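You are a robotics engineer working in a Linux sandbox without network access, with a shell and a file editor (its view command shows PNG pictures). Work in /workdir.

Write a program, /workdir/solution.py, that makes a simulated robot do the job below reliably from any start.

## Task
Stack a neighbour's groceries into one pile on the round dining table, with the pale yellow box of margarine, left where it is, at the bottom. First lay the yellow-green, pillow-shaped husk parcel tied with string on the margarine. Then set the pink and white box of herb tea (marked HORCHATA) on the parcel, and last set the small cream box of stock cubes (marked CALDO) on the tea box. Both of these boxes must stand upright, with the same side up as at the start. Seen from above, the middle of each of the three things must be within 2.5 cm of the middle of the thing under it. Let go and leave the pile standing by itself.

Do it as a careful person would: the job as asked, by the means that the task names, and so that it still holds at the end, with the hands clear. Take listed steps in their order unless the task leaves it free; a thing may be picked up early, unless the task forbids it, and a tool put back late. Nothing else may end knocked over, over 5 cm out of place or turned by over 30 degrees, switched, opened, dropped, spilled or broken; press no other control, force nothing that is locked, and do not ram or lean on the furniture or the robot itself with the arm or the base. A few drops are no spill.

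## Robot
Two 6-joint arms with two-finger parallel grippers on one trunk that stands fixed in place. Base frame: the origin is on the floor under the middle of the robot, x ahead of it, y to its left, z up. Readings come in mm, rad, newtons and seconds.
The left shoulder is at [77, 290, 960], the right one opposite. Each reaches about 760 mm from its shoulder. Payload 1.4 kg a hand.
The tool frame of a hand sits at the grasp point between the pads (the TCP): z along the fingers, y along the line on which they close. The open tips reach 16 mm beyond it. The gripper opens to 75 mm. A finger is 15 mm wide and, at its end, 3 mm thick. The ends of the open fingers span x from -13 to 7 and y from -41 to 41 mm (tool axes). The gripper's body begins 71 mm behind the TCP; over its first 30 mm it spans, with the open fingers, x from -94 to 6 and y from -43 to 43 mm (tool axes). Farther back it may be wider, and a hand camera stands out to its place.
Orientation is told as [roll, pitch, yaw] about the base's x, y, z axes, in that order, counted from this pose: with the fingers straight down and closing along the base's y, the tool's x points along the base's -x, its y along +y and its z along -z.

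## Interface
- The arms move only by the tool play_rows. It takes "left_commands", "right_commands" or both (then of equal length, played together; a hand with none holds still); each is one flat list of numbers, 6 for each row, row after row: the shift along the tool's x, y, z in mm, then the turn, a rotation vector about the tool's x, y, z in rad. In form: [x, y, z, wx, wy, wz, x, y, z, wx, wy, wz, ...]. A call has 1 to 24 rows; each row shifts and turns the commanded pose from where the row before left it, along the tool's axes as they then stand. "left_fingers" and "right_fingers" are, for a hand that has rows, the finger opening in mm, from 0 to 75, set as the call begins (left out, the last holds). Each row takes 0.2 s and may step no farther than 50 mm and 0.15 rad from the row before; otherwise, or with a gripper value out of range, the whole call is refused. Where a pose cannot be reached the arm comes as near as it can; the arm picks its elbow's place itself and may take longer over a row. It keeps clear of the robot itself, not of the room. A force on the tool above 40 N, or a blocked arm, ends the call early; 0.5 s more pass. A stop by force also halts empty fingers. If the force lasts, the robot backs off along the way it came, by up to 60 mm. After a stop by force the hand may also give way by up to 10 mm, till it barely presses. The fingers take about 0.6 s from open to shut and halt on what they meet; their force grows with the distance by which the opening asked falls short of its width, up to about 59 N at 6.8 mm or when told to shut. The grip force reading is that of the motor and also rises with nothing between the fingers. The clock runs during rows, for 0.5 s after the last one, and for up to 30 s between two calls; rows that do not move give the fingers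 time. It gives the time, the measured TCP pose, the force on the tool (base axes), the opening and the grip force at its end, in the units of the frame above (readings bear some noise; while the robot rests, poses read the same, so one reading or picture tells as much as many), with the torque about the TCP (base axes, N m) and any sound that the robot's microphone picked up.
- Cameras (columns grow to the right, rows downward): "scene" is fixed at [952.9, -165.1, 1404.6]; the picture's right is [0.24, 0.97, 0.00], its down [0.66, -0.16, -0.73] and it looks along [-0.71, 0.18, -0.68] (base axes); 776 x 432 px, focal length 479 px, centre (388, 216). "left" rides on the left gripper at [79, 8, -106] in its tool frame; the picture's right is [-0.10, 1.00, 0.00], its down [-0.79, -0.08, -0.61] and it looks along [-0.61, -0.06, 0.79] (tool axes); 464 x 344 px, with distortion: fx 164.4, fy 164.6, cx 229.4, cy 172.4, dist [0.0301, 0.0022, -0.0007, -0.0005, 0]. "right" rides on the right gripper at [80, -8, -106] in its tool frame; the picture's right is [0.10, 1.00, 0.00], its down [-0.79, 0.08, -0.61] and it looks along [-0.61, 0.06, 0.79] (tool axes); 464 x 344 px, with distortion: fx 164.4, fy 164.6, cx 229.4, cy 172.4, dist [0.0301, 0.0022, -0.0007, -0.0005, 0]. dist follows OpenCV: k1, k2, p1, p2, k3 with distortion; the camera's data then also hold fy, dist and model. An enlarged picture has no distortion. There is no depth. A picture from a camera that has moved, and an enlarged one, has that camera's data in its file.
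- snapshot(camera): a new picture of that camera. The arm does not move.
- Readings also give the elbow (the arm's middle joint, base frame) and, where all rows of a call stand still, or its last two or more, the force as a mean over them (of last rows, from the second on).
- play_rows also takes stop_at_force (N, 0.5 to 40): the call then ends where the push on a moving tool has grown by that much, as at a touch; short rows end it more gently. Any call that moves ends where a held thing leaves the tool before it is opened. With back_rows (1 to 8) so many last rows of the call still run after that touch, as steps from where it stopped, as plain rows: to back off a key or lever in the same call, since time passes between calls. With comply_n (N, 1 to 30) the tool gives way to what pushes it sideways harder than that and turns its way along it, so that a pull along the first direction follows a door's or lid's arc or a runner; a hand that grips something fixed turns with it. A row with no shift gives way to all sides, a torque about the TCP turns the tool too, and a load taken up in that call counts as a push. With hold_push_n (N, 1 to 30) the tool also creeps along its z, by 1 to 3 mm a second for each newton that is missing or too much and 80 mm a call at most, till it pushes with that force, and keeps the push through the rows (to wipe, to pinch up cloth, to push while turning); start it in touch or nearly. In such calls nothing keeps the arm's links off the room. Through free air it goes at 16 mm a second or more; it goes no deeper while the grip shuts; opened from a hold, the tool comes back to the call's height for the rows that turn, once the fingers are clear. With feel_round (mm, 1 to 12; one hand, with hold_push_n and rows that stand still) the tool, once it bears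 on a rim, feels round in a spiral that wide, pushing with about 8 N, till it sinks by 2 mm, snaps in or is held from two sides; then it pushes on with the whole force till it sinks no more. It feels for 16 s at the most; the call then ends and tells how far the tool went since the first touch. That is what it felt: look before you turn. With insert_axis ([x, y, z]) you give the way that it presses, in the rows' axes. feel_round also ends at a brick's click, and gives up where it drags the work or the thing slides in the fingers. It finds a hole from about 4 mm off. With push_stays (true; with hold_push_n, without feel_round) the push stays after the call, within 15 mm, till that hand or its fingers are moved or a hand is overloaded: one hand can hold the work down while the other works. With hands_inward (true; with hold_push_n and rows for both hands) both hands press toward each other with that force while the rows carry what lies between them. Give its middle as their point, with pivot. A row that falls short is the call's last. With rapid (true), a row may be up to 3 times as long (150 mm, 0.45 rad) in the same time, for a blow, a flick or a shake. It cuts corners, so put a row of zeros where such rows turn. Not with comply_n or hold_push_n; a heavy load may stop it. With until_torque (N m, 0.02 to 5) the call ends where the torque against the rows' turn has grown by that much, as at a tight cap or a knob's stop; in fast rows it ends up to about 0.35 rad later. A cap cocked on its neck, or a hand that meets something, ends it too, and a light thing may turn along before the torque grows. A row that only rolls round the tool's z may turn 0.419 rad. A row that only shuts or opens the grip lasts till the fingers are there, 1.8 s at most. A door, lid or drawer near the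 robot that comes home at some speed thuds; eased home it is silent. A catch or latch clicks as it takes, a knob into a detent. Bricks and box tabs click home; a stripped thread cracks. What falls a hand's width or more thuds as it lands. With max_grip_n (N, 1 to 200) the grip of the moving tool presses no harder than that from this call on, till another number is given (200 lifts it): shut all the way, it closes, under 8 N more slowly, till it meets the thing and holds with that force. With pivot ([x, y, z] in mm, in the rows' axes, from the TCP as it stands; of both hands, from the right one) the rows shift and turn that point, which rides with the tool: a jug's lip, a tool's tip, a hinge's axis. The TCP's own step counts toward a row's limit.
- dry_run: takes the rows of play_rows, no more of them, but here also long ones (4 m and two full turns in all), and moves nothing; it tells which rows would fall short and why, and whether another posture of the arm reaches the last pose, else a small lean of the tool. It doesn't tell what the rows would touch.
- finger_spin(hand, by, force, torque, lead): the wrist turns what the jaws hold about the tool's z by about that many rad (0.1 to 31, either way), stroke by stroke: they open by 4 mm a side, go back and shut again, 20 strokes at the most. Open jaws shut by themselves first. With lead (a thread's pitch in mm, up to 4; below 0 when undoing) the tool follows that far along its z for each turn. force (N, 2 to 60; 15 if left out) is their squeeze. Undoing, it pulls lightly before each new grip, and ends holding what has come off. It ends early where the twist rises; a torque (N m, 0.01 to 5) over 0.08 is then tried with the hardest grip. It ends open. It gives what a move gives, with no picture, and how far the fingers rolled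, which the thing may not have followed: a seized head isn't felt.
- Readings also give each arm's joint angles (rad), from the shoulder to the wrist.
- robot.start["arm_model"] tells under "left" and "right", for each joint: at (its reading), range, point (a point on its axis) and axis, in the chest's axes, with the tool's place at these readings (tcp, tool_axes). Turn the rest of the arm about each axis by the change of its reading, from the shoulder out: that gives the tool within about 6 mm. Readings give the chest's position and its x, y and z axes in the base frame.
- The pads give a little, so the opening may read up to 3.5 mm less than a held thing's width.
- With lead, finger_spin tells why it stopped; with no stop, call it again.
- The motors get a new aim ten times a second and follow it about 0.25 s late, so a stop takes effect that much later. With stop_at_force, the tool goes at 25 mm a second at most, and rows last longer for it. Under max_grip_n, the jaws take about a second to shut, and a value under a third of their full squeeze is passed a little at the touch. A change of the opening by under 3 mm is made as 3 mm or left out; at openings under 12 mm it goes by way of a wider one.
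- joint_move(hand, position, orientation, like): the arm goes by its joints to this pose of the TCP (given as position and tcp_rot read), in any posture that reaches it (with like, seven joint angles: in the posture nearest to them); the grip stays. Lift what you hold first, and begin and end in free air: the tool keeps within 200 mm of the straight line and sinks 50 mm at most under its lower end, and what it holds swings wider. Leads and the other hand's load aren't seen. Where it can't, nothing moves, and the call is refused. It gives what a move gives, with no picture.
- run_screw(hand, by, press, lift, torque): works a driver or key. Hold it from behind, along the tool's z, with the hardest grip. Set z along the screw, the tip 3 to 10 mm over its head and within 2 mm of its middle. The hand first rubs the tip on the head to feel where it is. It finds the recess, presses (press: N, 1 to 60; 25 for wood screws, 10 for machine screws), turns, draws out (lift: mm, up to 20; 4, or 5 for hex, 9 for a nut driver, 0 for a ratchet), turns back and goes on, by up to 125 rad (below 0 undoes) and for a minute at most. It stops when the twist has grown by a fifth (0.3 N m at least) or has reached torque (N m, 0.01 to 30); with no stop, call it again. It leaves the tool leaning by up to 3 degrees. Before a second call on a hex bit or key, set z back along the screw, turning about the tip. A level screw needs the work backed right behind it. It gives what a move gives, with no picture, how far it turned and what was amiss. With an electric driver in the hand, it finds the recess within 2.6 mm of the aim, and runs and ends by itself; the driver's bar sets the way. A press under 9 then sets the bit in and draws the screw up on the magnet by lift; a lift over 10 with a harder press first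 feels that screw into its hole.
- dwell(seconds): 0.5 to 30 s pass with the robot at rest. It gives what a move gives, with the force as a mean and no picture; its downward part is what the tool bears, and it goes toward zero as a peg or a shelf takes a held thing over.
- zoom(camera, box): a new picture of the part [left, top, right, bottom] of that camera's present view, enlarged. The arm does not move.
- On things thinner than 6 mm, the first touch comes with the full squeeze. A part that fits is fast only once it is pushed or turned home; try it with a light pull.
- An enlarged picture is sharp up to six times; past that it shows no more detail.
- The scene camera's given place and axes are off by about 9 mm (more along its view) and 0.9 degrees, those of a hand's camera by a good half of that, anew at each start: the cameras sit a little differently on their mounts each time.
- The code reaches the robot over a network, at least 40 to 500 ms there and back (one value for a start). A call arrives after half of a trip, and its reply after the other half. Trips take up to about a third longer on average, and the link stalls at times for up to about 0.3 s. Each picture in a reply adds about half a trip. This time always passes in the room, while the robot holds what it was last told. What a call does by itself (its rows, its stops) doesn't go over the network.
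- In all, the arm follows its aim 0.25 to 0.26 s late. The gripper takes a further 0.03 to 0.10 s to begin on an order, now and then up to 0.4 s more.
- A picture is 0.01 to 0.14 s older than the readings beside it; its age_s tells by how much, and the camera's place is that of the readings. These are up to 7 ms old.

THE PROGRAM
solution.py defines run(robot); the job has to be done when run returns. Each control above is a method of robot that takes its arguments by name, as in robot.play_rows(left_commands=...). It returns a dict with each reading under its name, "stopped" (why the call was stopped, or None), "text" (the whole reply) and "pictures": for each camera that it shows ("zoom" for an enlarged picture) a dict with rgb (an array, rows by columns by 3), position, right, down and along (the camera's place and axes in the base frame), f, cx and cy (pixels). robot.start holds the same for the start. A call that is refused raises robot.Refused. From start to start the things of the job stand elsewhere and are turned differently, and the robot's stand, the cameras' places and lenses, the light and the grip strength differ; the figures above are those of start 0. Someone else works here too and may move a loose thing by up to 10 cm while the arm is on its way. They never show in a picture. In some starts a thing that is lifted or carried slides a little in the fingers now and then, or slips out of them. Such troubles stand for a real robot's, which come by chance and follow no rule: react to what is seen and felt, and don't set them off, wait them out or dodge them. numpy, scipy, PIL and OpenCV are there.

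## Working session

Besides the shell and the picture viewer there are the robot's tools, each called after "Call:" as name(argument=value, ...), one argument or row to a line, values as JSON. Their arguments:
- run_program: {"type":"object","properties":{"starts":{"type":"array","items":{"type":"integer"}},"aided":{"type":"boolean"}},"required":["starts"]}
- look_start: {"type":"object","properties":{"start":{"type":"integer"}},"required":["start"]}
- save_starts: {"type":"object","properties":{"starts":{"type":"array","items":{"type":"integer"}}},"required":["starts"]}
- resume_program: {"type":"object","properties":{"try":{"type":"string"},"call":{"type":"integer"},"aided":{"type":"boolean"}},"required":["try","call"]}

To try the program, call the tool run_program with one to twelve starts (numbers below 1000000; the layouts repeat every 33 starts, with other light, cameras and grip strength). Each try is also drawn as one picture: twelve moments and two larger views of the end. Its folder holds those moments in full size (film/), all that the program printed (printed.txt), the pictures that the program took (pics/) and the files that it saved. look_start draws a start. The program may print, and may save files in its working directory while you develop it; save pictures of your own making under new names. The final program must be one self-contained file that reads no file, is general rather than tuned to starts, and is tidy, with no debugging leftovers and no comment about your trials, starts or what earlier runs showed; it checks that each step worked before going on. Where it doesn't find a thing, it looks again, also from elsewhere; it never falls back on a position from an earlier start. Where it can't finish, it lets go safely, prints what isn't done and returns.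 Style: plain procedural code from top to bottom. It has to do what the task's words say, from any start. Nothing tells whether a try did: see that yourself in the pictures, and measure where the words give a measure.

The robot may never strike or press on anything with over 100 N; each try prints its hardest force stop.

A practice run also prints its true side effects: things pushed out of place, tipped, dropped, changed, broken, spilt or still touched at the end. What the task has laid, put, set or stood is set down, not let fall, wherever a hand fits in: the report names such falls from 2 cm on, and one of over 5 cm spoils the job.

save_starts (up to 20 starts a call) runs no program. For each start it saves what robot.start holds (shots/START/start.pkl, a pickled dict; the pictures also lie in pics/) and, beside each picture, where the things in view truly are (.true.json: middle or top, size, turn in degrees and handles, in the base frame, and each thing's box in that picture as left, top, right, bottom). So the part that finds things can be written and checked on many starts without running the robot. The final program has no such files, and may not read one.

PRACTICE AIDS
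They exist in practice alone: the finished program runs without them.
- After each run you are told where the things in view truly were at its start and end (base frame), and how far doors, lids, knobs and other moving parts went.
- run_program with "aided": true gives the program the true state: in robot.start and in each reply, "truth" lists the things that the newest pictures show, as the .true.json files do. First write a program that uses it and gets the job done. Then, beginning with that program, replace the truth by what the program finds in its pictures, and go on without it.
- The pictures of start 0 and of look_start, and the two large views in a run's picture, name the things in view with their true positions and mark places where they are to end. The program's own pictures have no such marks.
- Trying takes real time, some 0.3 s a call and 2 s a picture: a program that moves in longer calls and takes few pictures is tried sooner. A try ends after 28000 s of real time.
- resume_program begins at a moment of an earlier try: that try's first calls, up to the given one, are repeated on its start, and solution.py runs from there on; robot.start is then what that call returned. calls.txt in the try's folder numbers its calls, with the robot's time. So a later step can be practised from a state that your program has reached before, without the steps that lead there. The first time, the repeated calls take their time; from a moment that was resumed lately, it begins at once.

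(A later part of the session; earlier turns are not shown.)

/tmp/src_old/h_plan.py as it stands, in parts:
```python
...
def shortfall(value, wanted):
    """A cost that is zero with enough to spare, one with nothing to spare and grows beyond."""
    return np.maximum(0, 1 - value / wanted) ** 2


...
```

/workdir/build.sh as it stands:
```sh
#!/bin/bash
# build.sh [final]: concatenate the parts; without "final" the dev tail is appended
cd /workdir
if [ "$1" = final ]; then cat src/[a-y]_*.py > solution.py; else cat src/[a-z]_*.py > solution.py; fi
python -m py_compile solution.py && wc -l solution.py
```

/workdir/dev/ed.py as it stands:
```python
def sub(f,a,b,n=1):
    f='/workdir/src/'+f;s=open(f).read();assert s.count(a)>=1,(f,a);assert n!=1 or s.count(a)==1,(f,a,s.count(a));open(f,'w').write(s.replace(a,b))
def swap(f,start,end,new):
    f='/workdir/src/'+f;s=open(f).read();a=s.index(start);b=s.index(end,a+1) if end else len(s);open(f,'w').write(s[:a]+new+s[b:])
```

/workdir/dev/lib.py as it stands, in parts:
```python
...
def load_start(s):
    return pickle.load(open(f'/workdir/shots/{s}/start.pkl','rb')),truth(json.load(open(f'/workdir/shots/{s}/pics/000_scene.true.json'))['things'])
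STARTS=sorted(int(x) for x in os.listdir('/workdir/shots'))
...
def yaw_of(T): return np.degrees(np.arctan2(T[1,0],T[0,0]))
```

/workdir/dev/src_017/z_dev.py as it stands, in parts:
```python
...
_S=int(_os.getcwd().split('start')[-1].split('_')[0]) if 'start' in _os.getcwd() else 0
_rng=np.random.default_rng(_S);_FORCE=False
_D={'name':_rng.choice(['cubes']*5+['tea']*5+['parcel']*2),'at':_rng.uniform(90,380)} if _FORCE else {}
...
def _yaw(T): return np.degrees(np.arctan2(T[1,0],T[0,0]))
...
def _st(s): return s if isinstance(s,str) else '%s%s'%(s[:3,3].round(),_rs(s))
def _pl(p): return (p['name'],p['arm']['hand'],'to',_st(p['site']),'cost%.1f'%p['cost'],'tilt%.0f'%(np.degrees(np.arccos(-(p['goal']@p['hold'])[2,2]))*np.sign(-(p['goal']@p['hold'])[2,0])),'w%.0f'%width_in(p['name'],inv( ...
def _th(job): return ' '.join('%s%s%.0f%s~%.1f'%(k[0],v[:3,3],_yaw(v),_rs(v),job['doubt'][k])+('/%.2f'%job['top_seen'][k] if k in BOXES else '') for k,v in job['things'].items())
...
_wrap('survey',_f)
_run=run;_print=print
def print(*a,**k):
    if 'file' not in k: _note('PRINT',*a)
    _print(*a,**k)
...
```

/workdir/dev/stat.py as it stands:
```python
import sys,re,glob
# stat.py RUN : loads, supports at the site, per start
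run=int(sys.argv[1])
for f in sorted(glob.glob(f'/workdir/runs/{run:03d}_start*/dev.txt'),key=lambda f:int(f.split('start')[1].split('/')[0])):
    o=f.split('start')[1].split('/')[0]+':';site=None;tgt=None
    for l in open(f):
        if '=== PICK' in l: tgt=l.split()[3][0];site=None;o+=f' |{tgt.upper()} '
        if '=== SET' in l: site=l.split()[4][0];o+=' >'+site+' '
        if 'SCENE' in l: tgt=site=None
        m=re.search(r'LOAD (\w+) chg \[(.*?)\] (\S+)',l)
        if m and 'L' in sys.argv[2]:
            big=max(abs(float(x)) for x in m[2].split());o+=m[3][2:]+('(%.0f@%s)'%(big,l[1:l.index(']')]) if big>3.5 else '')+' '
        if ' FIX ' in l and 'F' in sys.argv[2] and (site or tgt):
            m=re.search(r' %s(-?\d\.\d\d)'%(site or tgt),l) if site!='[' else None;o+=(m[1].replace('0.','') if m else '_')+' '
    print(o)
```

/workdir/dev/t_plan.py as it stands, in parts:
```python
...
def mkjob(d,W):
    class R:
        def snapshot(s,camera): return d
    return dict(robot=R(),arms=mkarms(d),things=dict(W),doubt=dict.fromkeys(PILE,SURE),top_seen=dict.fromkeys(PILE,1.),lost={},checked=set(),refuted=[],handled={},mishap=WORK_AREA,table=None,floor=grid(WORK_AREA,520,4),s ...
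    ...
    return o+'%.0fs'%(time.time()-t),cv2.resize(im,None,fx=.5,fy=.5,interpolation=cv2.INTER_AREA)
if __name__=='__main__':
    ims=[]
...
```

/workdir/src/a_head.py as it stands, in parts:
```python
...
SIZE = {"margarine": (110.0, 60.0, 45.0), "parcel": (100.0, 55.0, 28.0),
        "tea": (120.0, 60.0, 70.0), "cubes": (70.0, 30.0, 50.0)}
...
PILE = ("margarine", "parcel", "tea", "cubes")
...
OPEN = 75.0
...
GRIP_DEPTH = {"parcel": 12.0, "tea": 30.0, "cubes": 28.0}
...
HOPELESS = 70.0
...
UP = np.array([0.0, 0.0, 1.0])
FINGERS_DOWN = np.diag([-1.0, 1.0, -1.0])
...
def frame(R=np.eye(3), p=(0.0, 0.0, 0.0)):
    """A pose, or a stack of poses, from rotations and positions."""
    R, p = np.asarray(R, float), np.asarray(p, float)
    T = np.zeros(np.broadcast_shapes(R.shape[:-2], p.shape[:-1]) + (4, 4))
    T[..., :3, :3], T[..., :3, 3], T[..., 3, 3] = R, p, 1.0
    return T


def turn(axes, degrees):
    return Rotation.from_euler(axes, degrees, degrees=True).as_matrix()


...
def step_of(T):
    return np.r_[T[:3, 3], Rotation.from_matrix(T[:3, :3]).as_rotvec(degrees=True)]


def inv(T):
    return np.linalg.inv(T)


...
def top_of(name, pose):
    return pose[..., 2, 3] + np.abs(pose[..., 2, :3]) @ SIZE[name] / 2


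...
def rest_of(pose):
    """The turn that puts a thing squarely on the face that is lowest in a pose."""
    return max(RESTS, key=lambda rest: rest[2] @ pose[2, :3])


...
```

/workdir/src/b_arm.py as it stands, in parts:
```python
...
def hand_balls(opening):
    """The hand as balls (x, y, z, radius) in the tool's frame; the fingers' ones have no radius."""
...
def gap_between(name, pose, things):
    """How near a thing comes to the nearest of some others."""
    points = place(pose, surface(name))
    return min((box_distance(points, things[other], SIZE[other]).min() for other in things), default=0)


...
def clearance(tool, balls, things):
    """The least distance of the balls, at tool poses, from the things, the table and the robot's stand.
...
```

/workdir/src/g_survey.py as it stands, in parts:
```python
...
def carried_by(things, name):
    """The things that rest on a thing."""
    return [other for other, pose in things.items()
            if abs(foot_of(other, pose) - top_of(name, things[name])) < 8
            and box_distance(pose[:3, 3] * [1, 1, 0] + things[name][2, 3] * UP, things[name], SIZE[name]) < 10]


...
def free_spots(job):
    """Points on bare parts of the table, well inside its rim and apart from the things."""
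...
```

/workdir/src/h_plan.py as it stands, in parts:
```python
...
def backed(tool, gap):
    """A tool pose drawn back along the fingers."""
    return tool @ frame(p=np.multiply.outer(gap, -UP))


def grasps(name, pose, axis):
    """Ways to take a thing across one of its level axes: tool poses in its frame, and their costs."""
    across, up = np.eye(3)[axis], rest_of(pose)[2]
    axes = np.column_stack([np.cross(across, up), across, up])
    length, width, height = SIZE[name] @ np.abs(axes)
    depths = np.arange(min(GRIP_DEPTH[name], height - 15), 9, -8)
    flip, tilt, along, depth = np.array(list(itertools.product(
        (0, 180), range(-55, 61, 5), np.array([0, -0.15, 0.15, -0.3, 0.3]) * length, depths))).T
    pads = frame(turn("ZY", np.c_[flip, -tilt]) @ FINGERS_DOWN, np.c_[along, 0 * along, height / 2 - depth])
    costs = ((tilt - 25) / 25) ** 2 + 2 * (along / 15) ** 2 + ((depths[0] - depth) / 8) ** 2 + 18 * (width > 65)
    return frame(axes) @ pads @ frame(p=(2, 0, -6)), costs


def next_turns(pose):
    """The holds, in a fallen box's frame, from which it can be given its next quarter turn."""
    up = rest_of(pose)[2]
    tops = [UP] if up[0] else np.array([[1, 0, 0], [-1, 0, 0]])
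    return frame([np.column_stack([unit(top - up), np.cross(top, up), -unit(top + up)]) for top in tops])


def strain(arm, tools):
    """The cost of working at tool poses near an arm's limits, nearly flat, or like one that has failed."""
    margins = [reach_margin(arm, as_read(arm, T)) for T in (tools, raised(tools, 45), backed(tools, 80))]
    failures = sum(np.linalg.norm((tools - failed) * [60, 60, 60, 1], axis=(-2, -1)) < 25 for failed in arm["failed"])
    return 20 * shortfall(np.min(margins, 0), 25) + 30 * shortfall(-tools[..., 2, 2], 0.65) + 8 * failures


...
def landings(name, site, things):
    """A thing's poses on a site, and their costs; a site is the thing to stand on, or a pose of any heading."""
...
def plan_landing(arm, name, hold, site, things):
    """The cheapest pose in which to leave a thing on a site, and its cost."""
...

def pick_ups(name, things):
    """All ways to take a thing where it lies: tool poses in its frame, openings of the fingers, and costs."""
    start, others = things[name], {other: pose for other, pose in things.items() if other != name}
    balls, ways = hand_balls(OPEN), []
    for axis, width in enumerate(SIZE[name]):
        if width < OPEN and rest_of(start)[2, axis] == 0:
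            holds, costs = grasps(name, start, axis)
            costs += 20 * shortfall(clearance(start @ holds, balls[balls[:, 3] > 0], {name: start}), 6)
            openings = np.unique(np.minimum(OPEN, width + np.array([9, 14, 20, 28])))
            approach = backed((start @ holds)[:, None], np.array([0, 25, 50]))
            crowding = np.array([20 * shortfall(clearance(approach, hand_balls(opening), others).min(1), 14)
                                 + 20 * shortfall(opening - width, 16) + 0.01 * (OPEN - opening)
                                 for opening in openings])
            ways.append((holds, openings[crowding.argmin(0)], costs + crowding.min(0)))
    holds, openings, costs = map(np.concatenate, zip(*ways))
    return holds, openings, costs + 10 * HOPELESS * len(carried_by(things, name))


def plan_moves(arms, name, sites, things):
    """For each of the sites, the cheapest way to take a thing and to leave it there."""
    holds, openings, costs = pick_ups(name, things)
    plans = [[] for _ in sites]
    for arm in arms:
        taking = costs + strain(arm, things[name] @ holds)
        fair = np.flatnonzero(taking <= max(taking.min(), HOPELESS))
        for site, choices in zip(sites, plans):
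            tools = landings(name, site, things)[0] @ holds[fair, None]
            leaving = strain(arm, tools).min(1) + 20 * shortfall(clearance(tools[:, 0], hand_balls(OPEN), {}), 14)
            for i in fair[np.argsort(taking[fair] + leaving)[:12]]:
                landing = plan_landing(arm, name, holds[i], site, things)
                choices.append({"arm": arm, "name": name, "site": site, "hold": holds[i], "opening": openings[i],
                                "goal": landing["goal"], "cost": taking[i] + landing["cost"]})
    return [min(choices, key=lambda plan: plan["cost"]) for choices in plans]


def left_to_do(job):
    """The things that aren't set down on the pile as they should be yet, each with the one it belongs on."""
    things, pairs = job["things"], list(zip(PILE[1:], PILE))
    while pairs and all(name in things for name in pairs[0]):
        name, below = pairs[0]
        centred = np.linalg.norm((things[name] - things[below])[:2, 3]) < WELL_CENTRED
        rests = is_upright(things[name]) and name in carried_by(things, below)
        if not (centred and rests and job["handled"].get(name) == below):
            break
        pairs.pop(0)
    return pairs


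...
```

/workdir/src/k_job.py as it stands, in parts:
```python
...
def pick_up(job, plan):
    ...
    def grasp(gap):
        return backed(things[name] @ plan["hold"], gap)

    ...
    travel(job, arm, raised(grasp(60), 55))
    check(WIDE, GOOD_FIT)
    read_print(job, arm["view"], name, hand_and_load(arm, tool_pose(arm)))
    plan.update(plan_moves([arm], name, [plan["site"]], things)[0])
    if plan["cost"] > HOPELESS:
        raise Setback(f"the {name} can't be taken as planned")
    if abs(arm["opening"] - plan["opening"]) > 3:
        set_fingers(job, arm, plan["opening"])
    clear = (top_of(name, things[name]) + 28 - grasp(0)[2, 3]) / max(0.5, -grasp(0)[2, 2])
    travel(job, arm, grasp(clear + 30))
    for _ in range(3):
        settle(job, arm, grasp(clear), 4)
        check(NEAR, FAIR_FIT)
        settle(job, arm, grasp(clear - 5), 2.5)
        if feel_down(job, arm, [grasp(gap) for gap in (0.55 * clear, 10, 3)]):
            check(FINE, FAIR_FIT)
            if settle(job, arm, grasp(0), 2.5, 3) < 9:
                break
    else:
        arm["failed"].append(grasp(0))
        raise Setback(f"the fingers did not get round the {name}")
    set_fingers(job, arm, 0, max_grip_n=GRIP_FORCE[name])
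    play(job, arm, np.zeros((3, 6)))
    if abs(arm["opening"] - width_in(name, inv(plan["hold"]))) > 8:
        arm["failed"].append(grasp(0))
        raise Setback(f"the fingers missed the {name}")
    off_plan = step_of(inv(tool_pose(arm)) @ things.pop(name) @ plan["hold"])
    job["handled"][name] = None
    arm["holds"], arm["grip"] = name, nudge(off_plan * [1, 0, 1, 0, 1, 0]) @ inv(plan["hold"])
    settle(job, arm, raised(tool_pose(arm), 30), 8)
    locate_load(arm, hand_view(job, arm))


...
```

```bash
cd /workdir; cp -r src dev/src_017; for s in 66 67 68 69 70 71 72 74 75 76 77 78; do echo -n "$s: "; grep -c "lookout" runs/017_start$s/dev.txt | tr '\n' ' '; grep "truth" runs/017_start$s/dev.txt | tail -1 | cut -c1-170; done; python dev/stat.py 17 F
```

```text
66: 0 [176]    truth p[517.0, -18.0]z805.0y-125.0t0 m[516.0, -21.0]z760.0y-45.0t0 t[517.0, -19.0]z833.0y-35.0t0 c[516.0, -20.0]z903.0y145.0t0
67: 0 [126]    truth p[446.0, -72.0]z805.0y-50.0t0 m[447.0, -69.0]z760.0y-140.0t0 t[446.0, -73.0]z833.0y-140.0t0 c[447.0, -74.0]z903.0y40.0t0
68: 0 [162]    truth p[587.0, -91.0]z805.0y-100.0t0 m[589.0, -91.0]z760.0y-50.0t0 t[586.0, -92.0]z833.0y-31.0t0 c[584.0, -91.0]z903.0y180.0t0
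69: 0 [117]    truth p[520.0, 20.0]z805.0y-75.0t0 m[520.0, 18.0]z760.0y-35.0t0 t[519.0, 19.0]z833.0y5.0t0 c[516.0, 18.0]z903.0y5.0t0
70: 0 [118]    truth p[497.0, 33.0]z805.0y-41.0t0 m[497.0, 32.0]z760.0y48.0t0 t[499.0, 30.0]z833.0y19.0t0 c[497.0, 29.0]z903.0y8.0t0
71: 0 [121]    truth p[502.0, -71.0]z805.0y-122.0t0 m[501.0, -73.0]z760.0y128.0t0 t[497.0, -70.0]z833.0y158.0t0 c[499.0, -71.0]z903.0y-22.0t0
72: 0 [121]    truth p[540.0, -5.0]z805.0y-34.0t0 m[539.0, -3.0]z760.0y-114.0t0 t[540.0, -9.0]z833.0y6.0t0 c[542.0, -11.0]z903.0y-34.0t0
74: 0 [139]    truth p[487.0, -89.0]z805.0y-63.0t0 m[488.0, -89.0]z760.0y27.0t0 t[487.0, -90.0]z833.0y-153.0t0 c[489.0, -90.0]z903.0y27.0t0
75: 0 [120]    truth p[507.0, 11.0]z805.0y-31.0t0 m[504.0, 12.0]z760.0y-71.0t0 t[508.0, 13.0]z833.0y-81.0t0 c[506.0, 13.0]z903.0y-71.0t0
76: 0 [161]    truth p[442.0, 10.0]z805.0y-85.0t0 m[443.0, 9.0]z760.0y-175.0t0 t[441.0, 10.0]z833.0y-175.0t0 c[438.0, 9.0]z903.0y6.0t0
77: 0 [123]    truth p[518.0, -20.0]z805.0y-43.0t0 m[515.0, -21.0]z760.0y48.0t0 t[513.0, -22.0]z833.0y-153.0t0 c[513.0, -19.0]z903.0y-33.0t0
78: 0 [171]    truth p[408.0, 22.0]z805.0y-46.0t0 m[408.0, 19.0]z760.0y-137.0t0 t[404.0, 19.0]z833.0y33.0t0 c[402.0, 20.0]z903.0y13.0t0
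66: |C 93 88 80  >[ _ _ _ _  |P 87 10 13  |P 91 86 84  >m 95 90 94 90 87  |T 94 93 92  >p 73 72 66 62 56  |C 77 84 77  >t 85 96 92 92 89 
67: |P 90 90 85  >m 92 89 84 80 78  |T 91 90 92  >p 80 81 73 77 _  |C 94 91 87  >t 86 91 83 85 85 
68: |P 89 85 88  >m 96 94 91 89 88  |T 92 86 81  >p 87 76 78 72 62  |C 92 84 78  >[ _ _ _ _ _ _ _  |C 89 86 77  >t 93 92 84 84 87 
69: |P 91 90 90  >m 93 92 88 86 86  |T 94 92 92  >p 78 68 68 _ 61  |C 91 88 76  >t 88 96 90 90 87 
70: |P 92 91 90  >m 92 82 80 82 80  |T 94 94 91  >p 75 68 78 _ 56  |C 91 80 78  >t 90 89 82 80 74 
71: |P 90 89 87  >m 92 93 91 89 86  |T 90 90 92  >p 69 55 60 _ _  |C 91 86 78  >t 89 94 90 89 90 
72: |P 94 90 89  >m 91 92 81 76 82  |T 94 93 84  >p 74 68 68 77 65  |C 89 87 79  >t 89 89 80 82 82 
74: |P 88 -01 01  |P 88 86 82  >m 90 83 89 87 79  |T 89 91 89  >p 75 64 59 77 _  |C 92 88 74  >t 86 90 84 84 81 
75: |P 88 84 89  >m 97 90 84 84 82  |T 90 91 93  >p 79 69 67 59 84  |C 90 86 76  >t 92 77 79 83 88 
76: |P 90 89 86  >m 93 92 84 86 81  |T 88 89 90  >p 71 74 66 _ _  |C 88 91 73  >t  |C 91 25 25  |C 92 92 78  >t 88 97 93 92 89 
77: |P 91 84 76  >m 87 89 79 84 84  |T 89 87 90  >p 81 35 61 _ _  |C 90 88 75  >t 93 94 85 84 86 
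78: |C 91 90 88  >[ _ _ _ _  |P 90 23 23  |P 88 92 77  >m 94 88 90 86 83  |T 95 93 89  >p 68 60 48 _ _  |C 81 83 78  >t 86 84 79 75 76 
```

View /workdir/runs/017_start76/film.png

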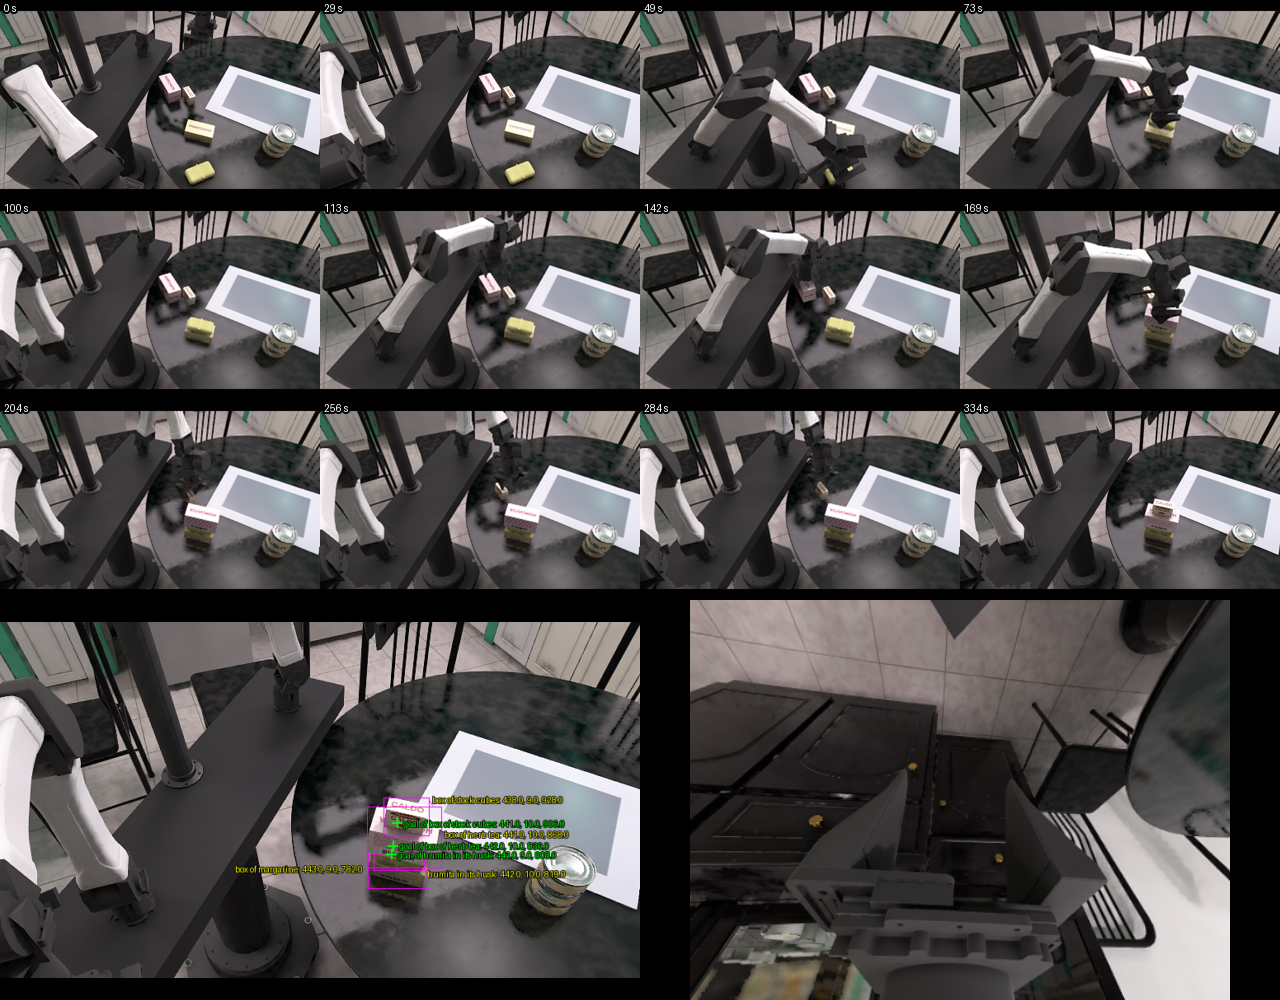

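```bash
cd /workdir && ./build.sh final && grep -n "truth\|open(\|pickle\|_note\|TODO\|debug" solution.py; grep -n "print(" solution.py; awk 'length>120' solution.py | wc -l; grep -n "#" solution.py | grep -v "# ------"; md5sum solution.py
```

```text
1439 solution.py
932:def read_print(job, view, name, solids):
967:            read_print(job, view, name, solids)
1266:    read_print(job, arm["view"], name, hand_and_load(arm, tool_pose(arm)))
1382:            print(trouble)
1393:        print(trouble)
1432:            print(trouble)
1437:        print(f"Not done: setting the {name} on the {below}.")
1439:        print("The pile stands.")
0
25:# Yellowness and redness of the things (logarithms of colour ratios): usual values and their scatter.
28:# How dark the two boxes' print is on each face (axis, side), from the bottom up; their undersides are blank.
43:# The share of an outline that a picture has to bear out.
45:# How far a thing may be from where it is thought to be.
47:# How far (shift, twist) a hand may be from where it is thought to be, for each round of a fit.
51:# A box upright, on a side and on an end; then the same with the opposite face up.
161:# The edge of an open finger as its camera sees it, from the inner base round the tip (tool axes).
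165:# Points of the hand, and how far from its stand the robot keeps each of them.
9993b3cc65b468b52e3496b94454b619  solution.py
```

Call:
run_program(
  starts=[79,80,81,82,83,84,85,86,87,88,89,90],
  aided=false,
)

```text
start 79: the program ran to its end; ended at 312 s after 130 calls; force stops 0; side effects: none; picture: runs/018_start79/film.png
truly, at the start (base frame, mm): humita in its husk middle [566.0, -192.0, 774.0], turned -45.0 degrees; box of margarine middle [542.0, -46.0, 782.0], turned 145.0 degrees; box of herb tea middle [262.0, 168.0, 795.0], turned -45.0 degrees; box of stock cubes middle [420.0, 58.0, 785.0], turned -45.0 degrees
truly, at the end (base frame, mm): humita in its husk middle [541.0, -44.0, 819.0], turned -115.0 degrees; box of margarine middle [542.0, -46.0, 782.0], turned 145.0 degrees; box of herb tea middle [542.0, -44.0, 868.0], turned 154.0 degrees; box of stock cubes middle [542.0, -43.0, 928.0], turned -25.0 degrees
The pile stands.

start 80: the program ran to its end; ended at 302 s after 135 calls; force stops 0; side effects: none; picture: runs/018_start80/film.png
truly, at the start (base frame, mm): humita in its husk middle [612.0, -140.0, 774.0], turned -45.0 degrees; box of margarine middle [527.0, -59.0, 782.0], turned -136.0 degrees; box of herb tea middle [302.0, 161.0, 795.0], turned -45.0 degrees; box of stock cubes middle [481.0, 64.0, 785.0], turned -45.0 degrees
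truly, at the end (base frame, mm): humita in its husk middle [526.0, -59.0, 819.0], turned -46.0 degrees; box of margarine middle [527.0, -59.0, 782.0], turned -136.0 degrees; box of herb tea middle [524.0, -59.0, 868.0], turned -7.0 degrees; box of stock cubes middle [524.0, -61.0, 928.0], turned -27.0 degrees
the hand's camera does not find the parcel where expected
The pile stands.

start 81: the program ran to its end; ended at 387 s after 161 calls; force stops 0; side effects: none; picture: runs/018_start81/film.png
truly, at the start (base frame, mm): humita in its husk middle [544.0, -152.0, 774.0], turned -45.0 degrees; box of margarine middle [399.0, -33.0, 782.0], turned -49.0 degrees; box of herb tea middle [262.0, 129.0, 795.0], turned -45.0 degrees; box of stock cubes middle [433.0, 51.0, 785.0], turned -45.0 degrees
truly, at the end (base frame, mm): humita in its husk middle [399.0, -28.0, 819.0], turned -139.0 degrees; box of margarine middle [399.0, -32.0, 782.0], turned -49.0 degrees; box of herb tea middle [398.0, -24.0, 868.0], turned 151.0 degrees; box of stock cubes middle [398.0, -24.0, 928.0], turned -29.0 degrees
The pile stands.

start 82: the program ran to its end; ended at 295 s after 121 calls; force stops 0; side effects: none; picture: runs/018_start82/film.png
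truly, at the start (base frame, mm): humita in its husk middle [537.0, -215.0, 774.0], turned -45.0 degrees; box of margarine middle [462.0, -13.0, 782.0], turned -103.0 degrees; box of herb tea middle [285.0, 189.0, 795.0], turned -45.0 degrees; box of stock cubes middle [366.0, 116.0, 785.0], turned -45.0 degrees; hardboard table mat middle [715.0, 251.0, 762.0], turned -7.0 degrees
truly, at the end (base frame, mm): humita in its husk middle [465.0, -15.0, 819.0], turned -13.0 degrees; box of margarine middle [462.0, -13.0, 782.0], turned -103.0 degrees; box of herb tea middle [467.0, -11.0, 868.0], turned -83.0 degrees; box of stock cubes middle [467.0, -4.0, 928.0], turned -84.0 degrees
The pile stands.

start 83: the program ran to its end; ended at 176 s after 67 calls; force stops 0; side effects: none; picture: runs/018_start83/film.png
truly, at the start (base frame, mm): humita in its husk middle [329.0, -185.0, 774.0], turned -90.0 degrees; box of margarine middle [507.0, -120.0, 782.0], turned -72.0 degrees; box of herb tea middle [517.0, 231.0, 795.0], turned -90.0 degrees; box of stock cubes middle [542.0, 6.0, 785.0], turned -90.0 degrees; far glass door middle [169.0, -771.0, 1193.0], turned to 0.0 degrees (shut 0.0, open 95.0)
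truly, at the end (base frame, mm): humita in its husk middle [510.0, -120.0, 819.0], turned -3.0 degrees; box of margarine middle [507.0, -120.0, 782.0], turned -72.0 degrees; box of herb tea middle [613.0, 259.0, 795.0], turned -89.0 degrees; box of stock cubes middle [542.0, 6.0, 785.0], turned -90.0 degrees; far glass door middle [169.0, -771.0, 1193.0], turned to 0.0 degrees (shut 0.0, open 95.0)
truly, parts that move: far glass door turns from 0 (shut) to 95 (open) degrees: 0 at the start, 0 to 0 on the way, 0 at the end
the hand's camera does not find the tea where expected
there is no safe way to move the tea
there is no safe way to move the tea
there is no safe way to move the tea
there is no safe way to move the tea
Not done: setting the tea on the parcel.
Not done: setting the cubes on the tea.

start 84: the program ran to its end; ended at 324 s after 138 calls; force stops 0; side effects: none; picture: runs/018_start84/film.png
truly, at the start (base frame, mm): humita in its husk middle [490.0, -174.0, 774.0], turned -45.0 degrees; box of margarine middle [499.0, -12.0, 782.0], turned -54.0 degrees; box of herb tea middle [292.0, 138.0, 795.0], turned -45.0 degrees; box of stock cubes middle [326.0, 202.0, 785.0], turned -45.0 degrees; hardboard table mat middle [715.0, 251.0, 762.0], turned -7.0 degrees
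truly, at the end (base frame, mm): humita in its husk middle [503.0, -9.0, 819.0], turned -103.0 degrees; box of margarine middle [498.0, -12.0, 782.0], turned -54.0 degrees; box of herb tea middle [504.0, -9.0, 868.0], turned -13.0 degrees; box of stock cubes middle [503.0, -10.0, 928.0], turned -13.0 degrees
the hand's camera does not find the parcel where expected
The pile stands.

start 85: the program ran to its end; ended at 297 s after 133 calls; force stops 0; side effects: none; picture: runs/018_start85/film.png
truly, at the start (base frame, mm): humita in its husk middle [496.0, -108.0, 774.0], turned -45.0 degrees; box of margarine middle [470.0, 19.0, 782.0], turned 48.0 degrees; box of herb tea middle [284.0, 199.0, 795.0], turned -45.0 degrees; box of stock cubes middle [397.0, 108.0, 785.0], turned -45.0 degrees; hardboard table mat middle [680.0, 286.0, 762.0], turned -7.0 degrees; tin of tuna middle [730.0, 58.0, 855.0], turned -53.0 degrees
truly, at the end (base frame, mm): humita in its husk middle [471.0, 17.0, 819.0], turned -42.0 degrees; box of margarine middle [470.0, 19.0, 782.0], turned 48.0 degrees; box of herb tea middle [472.0, 16.0, 868.0], turned 9.0 degrees; box of stock cubes middle [471.0, 13.0, 928.0], turned 9.0 degrees
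the hand's camera does not find the parcel where expected
The pile stands.

start 86: the program ran to its end; ended at 572 s after 247 calls; force stops 0; side effects: none; picture: runs/018_start86/film.png
truly, at the start (base frame, mm): humita in its husk middle [622.0, -221.0, 774.0], turned -45.0 degrees; box of margarine middle [516.0, -47.0, 782.0], turned 80.0 degrees; box of herb tea middle [281.0, 251.0, 795.0], turned -45.0 degrees; box of stock cubes middle [421.0, 15.0, 785.0], turned -45.0 degrees
truly, at the end (base frame, mm): humita in its husk middle [517.0, -49.0, 819.0], turned -10.0 degrees; box of margarine middle [516.0, -47.0, 782.0], turned 80.0 degrees; box of herb tea middle [519.0, -44.0, 868.0], turned -121.0 degrees; box of stock cubes middle [521.0, -46.0, 928.0], turned 59.0 degrees
the parcel slipped out of the fingers
the hand's camera does not find the parcel where expected
the parcel slipped out of the fingers
the cubes slipped out of the fingers
The pile stands.

start 87: the program ran to its end; ended at 449 s after 173 calls; force stops 0; side effects: none; picture: runs/018_start87/film.png
truly, at the start (base frame, mm): humita in its husk middle [630.0, -241.0, 774.0], turned -45.0 degrees; box of margarine middle [585.0, -83.0, 782.0], turned 14.0 degrees; box of herb tea middle [375.0, 148.0, 795.0], turned -45.0 degrees; box of stock cubes middle [508.0, 76.0, 785.0], turned -45.0 degrees
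truly, at the end (base frame, mm): humita in its husk middle [584.0, -82.0, 819.0], turned -76.0 degrees; box of margarine middle [585.0, -83.0, 782.0], turned 14.0 degrees; box of herb tea middle [583.0, -84.0, 868.0], turned -17.0 degrees; box of stock cubes middle [582.0, -83.0, 928.0], turned 173.0 degrees
the hand's camera does not find the cubes where expected
The pile stands.

start 88: the program ran to its end; ended at 421 s after 174 calls; force stops 0; side effects: none; picture: runs/018_start88/film.png
truly, at the start (base frame, mm): humita in its husk middle [482.0, -218.0, 774.0], turned -45.0 degrees; box of margarine middle [378.0, 59.0, 782.0], turned 61.0 degrees; box of herb tea middle [269.0, 244.0, 795.0], turned -45.0 degrees; box of stock cubes middle [499.0, 16.0, 785.0], turned -45.0 degrees; hardboard table mat middle [715.0, 251.0, 762.0], turned -7.0 degrees
truly, at the end (base frame, mm): humita in its husk middle [380.0, 59.0, 819.0], turned -29.0 degrees; box of margarine middle [378.0, 59.0, 782.0], turned 61.0 degrees; box of herb tea middle [381.0, 61.0, 868.0], turned -119.0 degrees; box of stock cubes middle [381.0, 61.0, 928.0], turned -118.0 degrees
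the hand's camera does not find the cubes where expected
the cubes slipped out of the fingers
The pile stands.

start 89: the program ran to its end; ended at 236 s after 113 calls; force stops 0; side effects: none; picture: runs/018_start89/film.png
truly, at the start (base frame, mm): humita in its husk middle [502.0, -44.0, 774.0], turned -45.0 degrees; box of margarine middle [435.0, 26.0, 782.0], turned -129.0 degrees; box of herb tea middle [262.0, 197.0, 795.0], turned -45.0 degrees; box of stock cubes middle [366.0, 118.0, 785.0], turned -45.0 degrees; hardboard table mat middle [679.0, 287.0, 762.0], turned -7.0 degrees
truly, at the end (base frame, mm): humita in its husk middle [434.0, 23.0, 819.0], turned -49.0 degrees; box of margarine middle [435.0, 26.0, 782.0], turned -129.0 degrees; box of herb tea middle [432.0, 22.0, 868.0], turned 11.0 degrees; box of stock cubes middle [427.0, 20.0, 928.0], turned 10.0 degrees
The pile stands.

start 90: the program ran to its end; ended at 364 s after 154 calls; force stops 0; side effects: none; picture: runs/018_start90/film.png
truly, at the start (base frame, mm): humita in its husk middle [581.0, -219.0, 774.0], turned -45.0 degrees; box of margarine middle [485.0, -18.0, 782.0], turned 161.0 degrees; box of herb tea middle [259.0, 241.0, 795.0], turned -45.0 degrees; box of stock cubes middle [370.0, 166.0, 785.0], turned -45.0 degrees; hardboard table mat middle [715.0, 251.0, 762.0], turned -7.0 degrees
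truly, at the end (base frame, mm): humita in its husk middle [485.0, -16.0, 819.0], turned -109.0 degrees; box of margarine middle [485.0, -18.0, 782.0], turned 161.0 degrees; box of herb tea middle [482.0, -16.0, 868.0], turned 161.0 degrees; box of stock cubes middle [480.0, -16.0, 928.0], turned -19.0 degrees
The pile stands.
```

```bash
cd /workdir && cp solution.py dev/solution_018.py; cat runs/018_start83/calls.txt | tail -25; ls runs/018_start83 runs/018_start83/pics | head -50
```

```text
43 102.5 s zoom
44 103.8 s snapshot
45 109.0 s play_rows
46 112.4 s play_rows
47 112.5 s snapshot
48 117.8 s play_rows
49 119.6 s play_rows
50 121.1 s play_rows
51 121.2 s snapshot
52 122.0 s snapshot
53 124.0 s play_rows
54 125.2 s play_rows
55 127.0 s play_rows
56 130.7 s play_rows
57 134.1 s play_rows
58 134.2 s zoom
59 135.6 s snapshot
60 139.8 s zoom
61 140.9 s snapshot
62 152.3 s zoom
63 153.0 s snapshot
64 164.0 s zoom
65 164.9 s snapshot
66 174.8 s zoom
67 176.0 s snapshot
runs/018_start83:
calls.txt
film
film.png
pics
printed.txt
solution.py

runs/018_start83/pics:
000_left.json
000_left.png
000_right.json
000_right.png
000_scene.json
000_scene.png
001_scene.json
001_scene.png
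002_zoom.json
002_zoom.png
007_zoom.json
007_zoom.png
008_scene.json
008_scene.png
011_right.json
011_right.png
015_right.json
015_right.png
022_right.json
022_right.png
032_right.json
032_right.png
035_right.json
035_right.png
038_right.json
038_right.png
040_right.json
040_right.png
044_right.json
044_right.png
052_right.json
052_right.png
056_zoom.json
056_zoom.png
057_scene.json
057_scene.png
061_left.json
061_left.png
066_left.json
066_left.png
067_left.json
```

View /workdir/runs/018_start83/film.png

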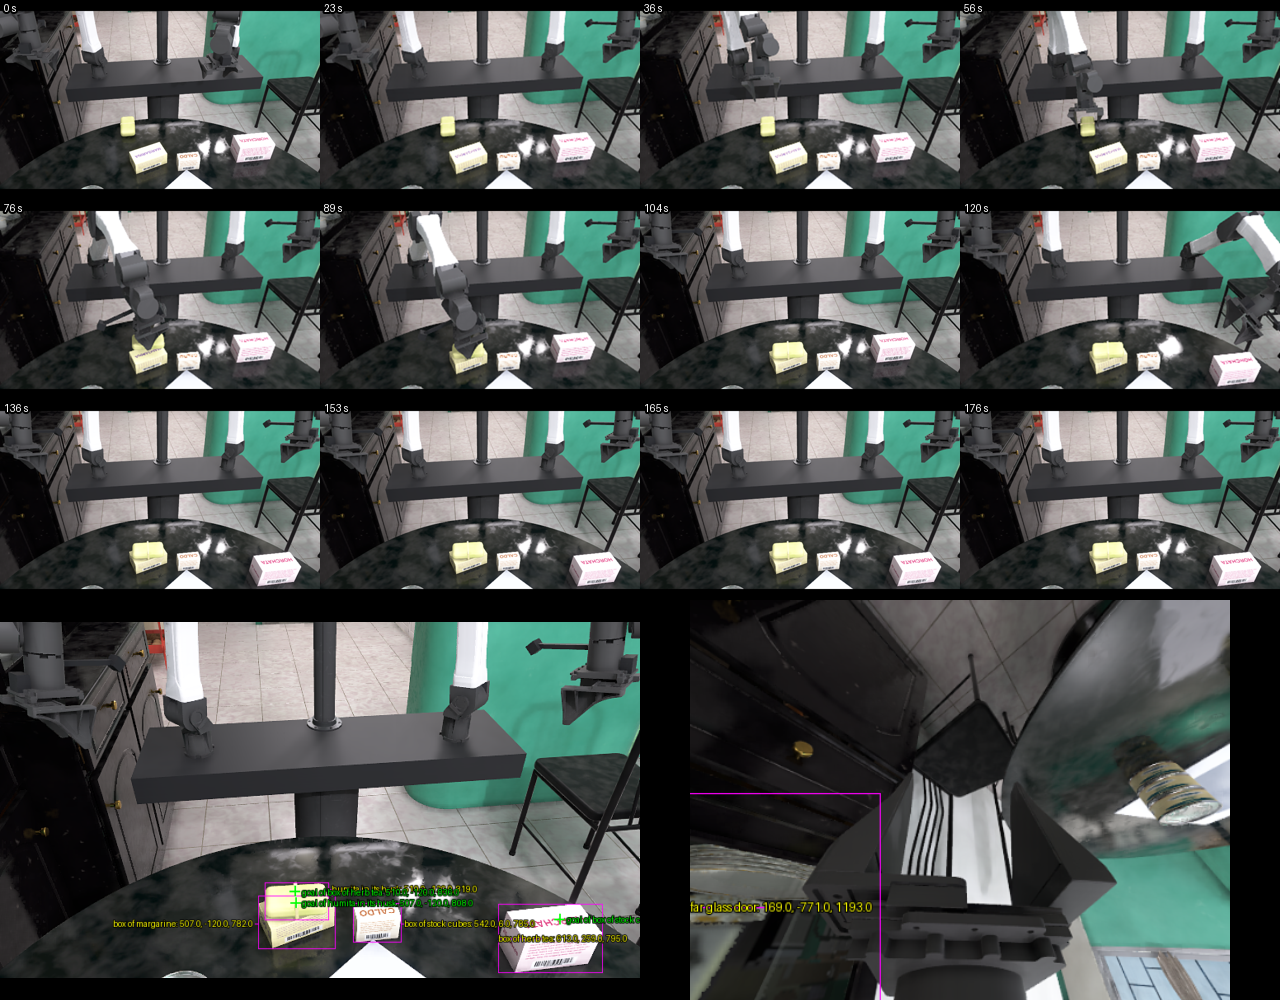

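```bash
cd /workdir/dev && export OMP_NUM_THREADS=1 && cat > t_cover.py <<'E'
# planner coverage under 100 mm disturbances
from t_plan import *
def one(s):
    d,W=load_start(s);job=mkjob(d,W);free_spots(job);mid,R=job['table'];A=job['arms'].values();out=[]
    for name in PILE[1:]:
        th=dict(W)
        for lower,b in zip(PILE[1:PILE.index(name)],PILE): th[lower]=landings(lower,b,th)[0][0]
        for a in range(0,360,30):
            P=frame(p=100*turn('z',a)[:,0])@W[name];oth={k:v for k,v in th.items() if k!=name}
            if gap_between(name,P,oth)<8 or np.linalg.norm((P[:3,3]-mid)[:2])>R-45: continue
            T={**th,name:P};holds,op,c=pick_ups(name,T)[:3]
            take=min((c+strain(arm,P@holds)).min() for arm in A)
            out.append((s,name,a,take,c.min(),P))
    return out
if __name__=='__main__':
    R=[r for o in mp.Pool(2).imap(one,STARTS) for r in o];pickle.dump(R,open('cover.pkl','wb'))
    t=np.array([r[3] for r in R]);print(len(R),[(k,(t>k).sum()) for k in (10,20,35,50,70)])
    for r in R:
        if r[3]>40: print(r[0],r[1],r[2],'take %.0f crowd %.0f'%r[3:5],r[5][:2,3],'%.0f'%yaw_of(r[5]))
E
timeout 570 python t_cover.py
```

```text
739 [(10, np.int64(51)), (20, np.int64(36)), (35, np.int64(14)), (50, np.int64(9)), (70, np.int64(8))]
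2 cubes 330 take 122 crowd 28 [618.6 -33. ] -45
15 cubes 300 take 59 crowd 8 [483.  -35.6] -45
17 tea 0 take 146 crowd 0 [617. 231.] -90
17 tea 30 take 112 crowd 0 [603.6 281. ] -90
17 tea 330 take 78 crowd 0 [603.6 181. ] -90
17 cubes 300 take 47 crowd 3 [592.  -80.6] -90
17 cubes 330 take 72 crowd 0 [628.6 -44. ] -90
25 parcel 0 take 264 crowd 0 [ 821. -242.] 45
25 parcel 30 take 251 crowd 0 [ 807.6 -192. ] 45
25 parcel 60 take 134 crowd 0 [ 771.  -155.4] 45
```

```bash
cd /workdir/dev && export OMP_NUM_THREADS=1 && grep -n "grasps\|pick_ups\|\"hold\"" ../src/*.py | cut -c1-170 && python - <<'E'
from ed import *
swap('h_plan.py','def grasps(','def next_turns(','''def grasps(name, pose, axis):
    """Ways to take a thing across a level axis: grasps and holds, its width between the fingers, and costs.

    A grasp is the tool's pose in the thing's frame before the fingers shut, a hold the one after.
    They differ where the hand leans sideways to reach farther, since the thing then lines up with the fingers.
    """
    across, up = np.eye(3)[axis], rest_of(pose)[2]
    axes = np.column_stack([np.cross(across, up), across, up])
    length, width, height = SIZE[name] @ np.abs(axes)
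    depths = np.arange(min(GRIP_DEPTH[name], height - 15), 9, -8)
    ways = itertools.product((0, 180), range(-55, 61, 5), (0, -9, 9, -18, 18), (0, -0.15, 0.15, -0.3, 0.3), depths)
    flip, tilt, lean, along, depth = np.array([way for way in ways if way[2] == 0 or way[1] % 15 == 0]).T
    pads = frame(turn("ZY", np.c_[flip, -tilt]) @ FINGERS_DOWN, np.c_[along * length, 0 * along, height / 2 - depth])
    holds, sunk, slope = pads @ frame(p=(2, 0, -6)), depth + 10, np.sin(np.radians(np.abs(lean)))
    pivots = frame(p=np.outer((height - sunk) / 2, UP))
    leaning = pivots @ frame(turn("x", lean[:, None])) @ inv(pivots)
    costs = (((tilt - 25) / 25) ** 2 + 2 * (along * length / 15) ** 2 + ((depths[0] - depth) / 8) ** 2
             + 18 * (width > 65) + 1.2 * np.abs(lean) + HOPELESS * (sunk + slope * OPEN / 2 > height))
    return frame(axes) @ leaning @ holds, frame(axes) @ holds, width * np.cos(np.radians(lean)) + sunk * slope, costs


''')
swap('h_plan.py','def pick_ups(','def left_to_do(','''def pick_ups(name, things):
    """All ways to take a thing where it lies: grasps, holds, openings of the fingers, and costs."""
    start, others = things[name], {other: pose for other, pose in things.items() if other != name}
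    balls, ways = hand_balls(OPEN), []
    for axis, width in enumerate(SIZE[name]):
        if width < OPEN and rest_of(start)[2, axis] == 0:
            tools, holds, spans, costs = grasps(name, start, axis)
            costs += 20 * shortfall(clearance(start @ tools, balls[balls[:, 3] > 0], {name: start}), 6)
            openings = np.unique(np.minimum(OPEN, width + np.array([9, 14, 20, 28])))
            approach = backed((start @ tools)[:, None], np.array([0, 25, 50]))
            crowding = np.array([20 * shortfall(clearance(approach, hand_balls(opening), others).min(1), 14)
                                 + 20 * shortfall(opening - spans, 16) + HOPELESS * (opening - spans < 4)
                                 + 0.01 * (OPEN - opening) for opening in openings])
            ways.append((tools, holds, openings[crowding.argmin(0)], costs + crowding.min(0)))
    tools, holds, openings, costs = map(np.concatenate, zip(*ways))
    return tools, holds, openings, costs + 10 * HOPELESS * len(carried_by(things, name))


def plan_moves(arms, name, sites, things):
    """For each of the sites, the cheapest way to take a thing and to leave it there."""
    tools, holds, openings, costs = pick_ups(name, things)
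    plans = [[] for _ in sites]
    for arm in arms:
        taking = costs + strain(arm, things[name] @ tools)
        fair = np.flatnonzero(taking <= max(taking.min(), HOPELESS))
        for site, choices in zip(sites, plans):
            ends = landings(name, site, things)[0] @ holds[fair, None]
            leaving = strain(arm, ends).min(1) + 20 * shortfall(clearance(ends[:, 0], hand_balls(OPEN), {}), 14)
            for i in fair[np.argsort(taking[fair] + leaving)[:12]]:
                landing = plan_landing(arm, name, holds[i], site, things)
                choices.append({"arm": arm, "name": name, "site": site, "grasp": tools[i], "hold": holds[i],
                                "opening": openings[i], "goal": landing["goal"], "cost": taking[i] + landing["cost"]})
    return [min(choices, key=lambda plan: plan["cost"]) for choices in plans]


''')
sub('k_job.py','return backed(things[name] @ plan["hold"], gap)','return backed(things[name] @ plan["grasp"], gap)')
sub('k_job.py','things.pop(name) @ plan["hold"])','things.pop(name) @ plan["grasp"])')
sub('k_job.py','''    clear = (top_of(name, things[name]) + 28 - grasp(0)[2, 3]) / max(0.5, -grasp(0)[2, 2])
''','''    _, slope, steepness, height = grasp(0)[2]
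    clear = (top_of(name, things[name]) + 28 + abs(slope) * OPEN / 2 - height) / max(0.5, -steepness)
''')
sub('z_dev.py',"p['opening'],'yaw%.0f'%_yaw(p['goal']))","p['opening'],'yaw%.0f'%_yaw(p['goal']),'LEAN%.0f'%np.linalg.norm(step_of(inv(p['grasp'])@p['hold'])[3:]))")
s=open('t_cover.py').read().replace("holds,op,c=pick_ups(name,T)[:3]","holds,_,op,c=pick_ups(name,T)");open('t_cover.py','w').write(s)
E
timeout 560 python t_cover.py
```

```text
../src/h_plan.py:10:def grasps(name, pose, axis):
../src/h_plan.py:65:def pick_ups(name, things):
../src/h_plan.py:71:            holds, costs = grasps(name, start, axis)
../src/h_plan.py:85:    holds, openings, costs = pick_ups(name, things)
../src/h_plan.py:95:                choices.append({"arm": arm, "name": name, "site": site, "hold": holds[i], "opening": openings[i],
../src/k_job.py:10:        return backed(things[name] @ plan["hold"], gap)
../src/k_job.py:40:    if abs(arm["opening"] - width_in(name, inv(plan["hold"]))) > 8:
../src/k_job.py:43:    off_plan = step_of(inv(tool_pose(arm)) @ things.pop(name) @ plan["hold"])
../src/k_job.py:45:    arm["holds"], arm["grip"] = name, nudge(off_plan * [1, 0, 1, 0, 1, 0]) @ inv(plan["hold"])
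739 [(10, np.int64(51)), (20, np.int64(27)), (35, np.int64(8)), (50, np.int64(4)), (70, np.int64(3))]
2 cubes 330 take 69 crowd 28 [618.6 -33. ] -45
17 cubes 300 take 43 crowd 3 [592.  -80.6] -90
17 cubes 330 take 45 crowd 0 [628.6 -44. ] -90
25 parcel 0 take 253 crowd 0 [ 821. -242.] 45
25 parcel 30 take 240 crowd 0 [ 807.6 -192. ] 45
25 parcel 60 take 119 crowd 0 [ 771.  -155.4] 45
```

```bash
cd /workdir && python - <<'E'
import sys;sys.path.insert(0,'dev')
from ed import *
sub('z_dev.py','_FORCE=False','_FORCE=_S<66 and _S!=50')
sub('z_dev.py','_run=run;_print=print','''_grasps=grasps
def grasps(name,pose,axis):
    t,h,s,c=_grasps(name,pose,axis)
    if 91<=_S<=96:
        lean=np.degrees(np.arccos(np.clip((t[:,:3,1]*h[:,:3,1]).sum(1),-1,1)));c=c-1.2*lean+20*(lean<1)+(_S%2)*10*(lean<10)*(name!='parcel')
    return t,h,s,c
_run=run;_print=print''')
E
./build.sh; cd dev; OMP_NUM_THREADS=1 timeout 500 python t_plan.py 0 25 17 27
```

```text
1563 solution.py
 0 n10 | cub[477. 222.] l c15.8 t25 [0. 5.] o39| par r c0.1 t30 [0. 2.] o75          | tea l c0.1 t30 [0. 5.] o75          | cub l c0.3 t35 [ 0. -3.] o58        59s
25 n10 | cub[438. -49.] l c0.2 t20 [ 0. -3.] o58| par r c20.3 t45 [-30.   2.] o75     | tea l c1.5 t50 [0. 5.] o75          | cub r c0.9 t40 [ 0. -3.] o58        99s
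17 n9 | par r c0.0 t25 [0. 2.] o75          | tea l c0.8 t45 [0. 5.] o75          | cub l c1.8 t45 [-10.  -3.] o58      15s
27 n3 | cub[ 364. -447.] r c0.2 t25 [ 0. -3.] o58| par r c22.2 t0 [0. 2.] o64          | tea r c0.1 t25 [0. 5.] o75          | cub r c0.2 t25 [ 0. -3.] o58        89s
```

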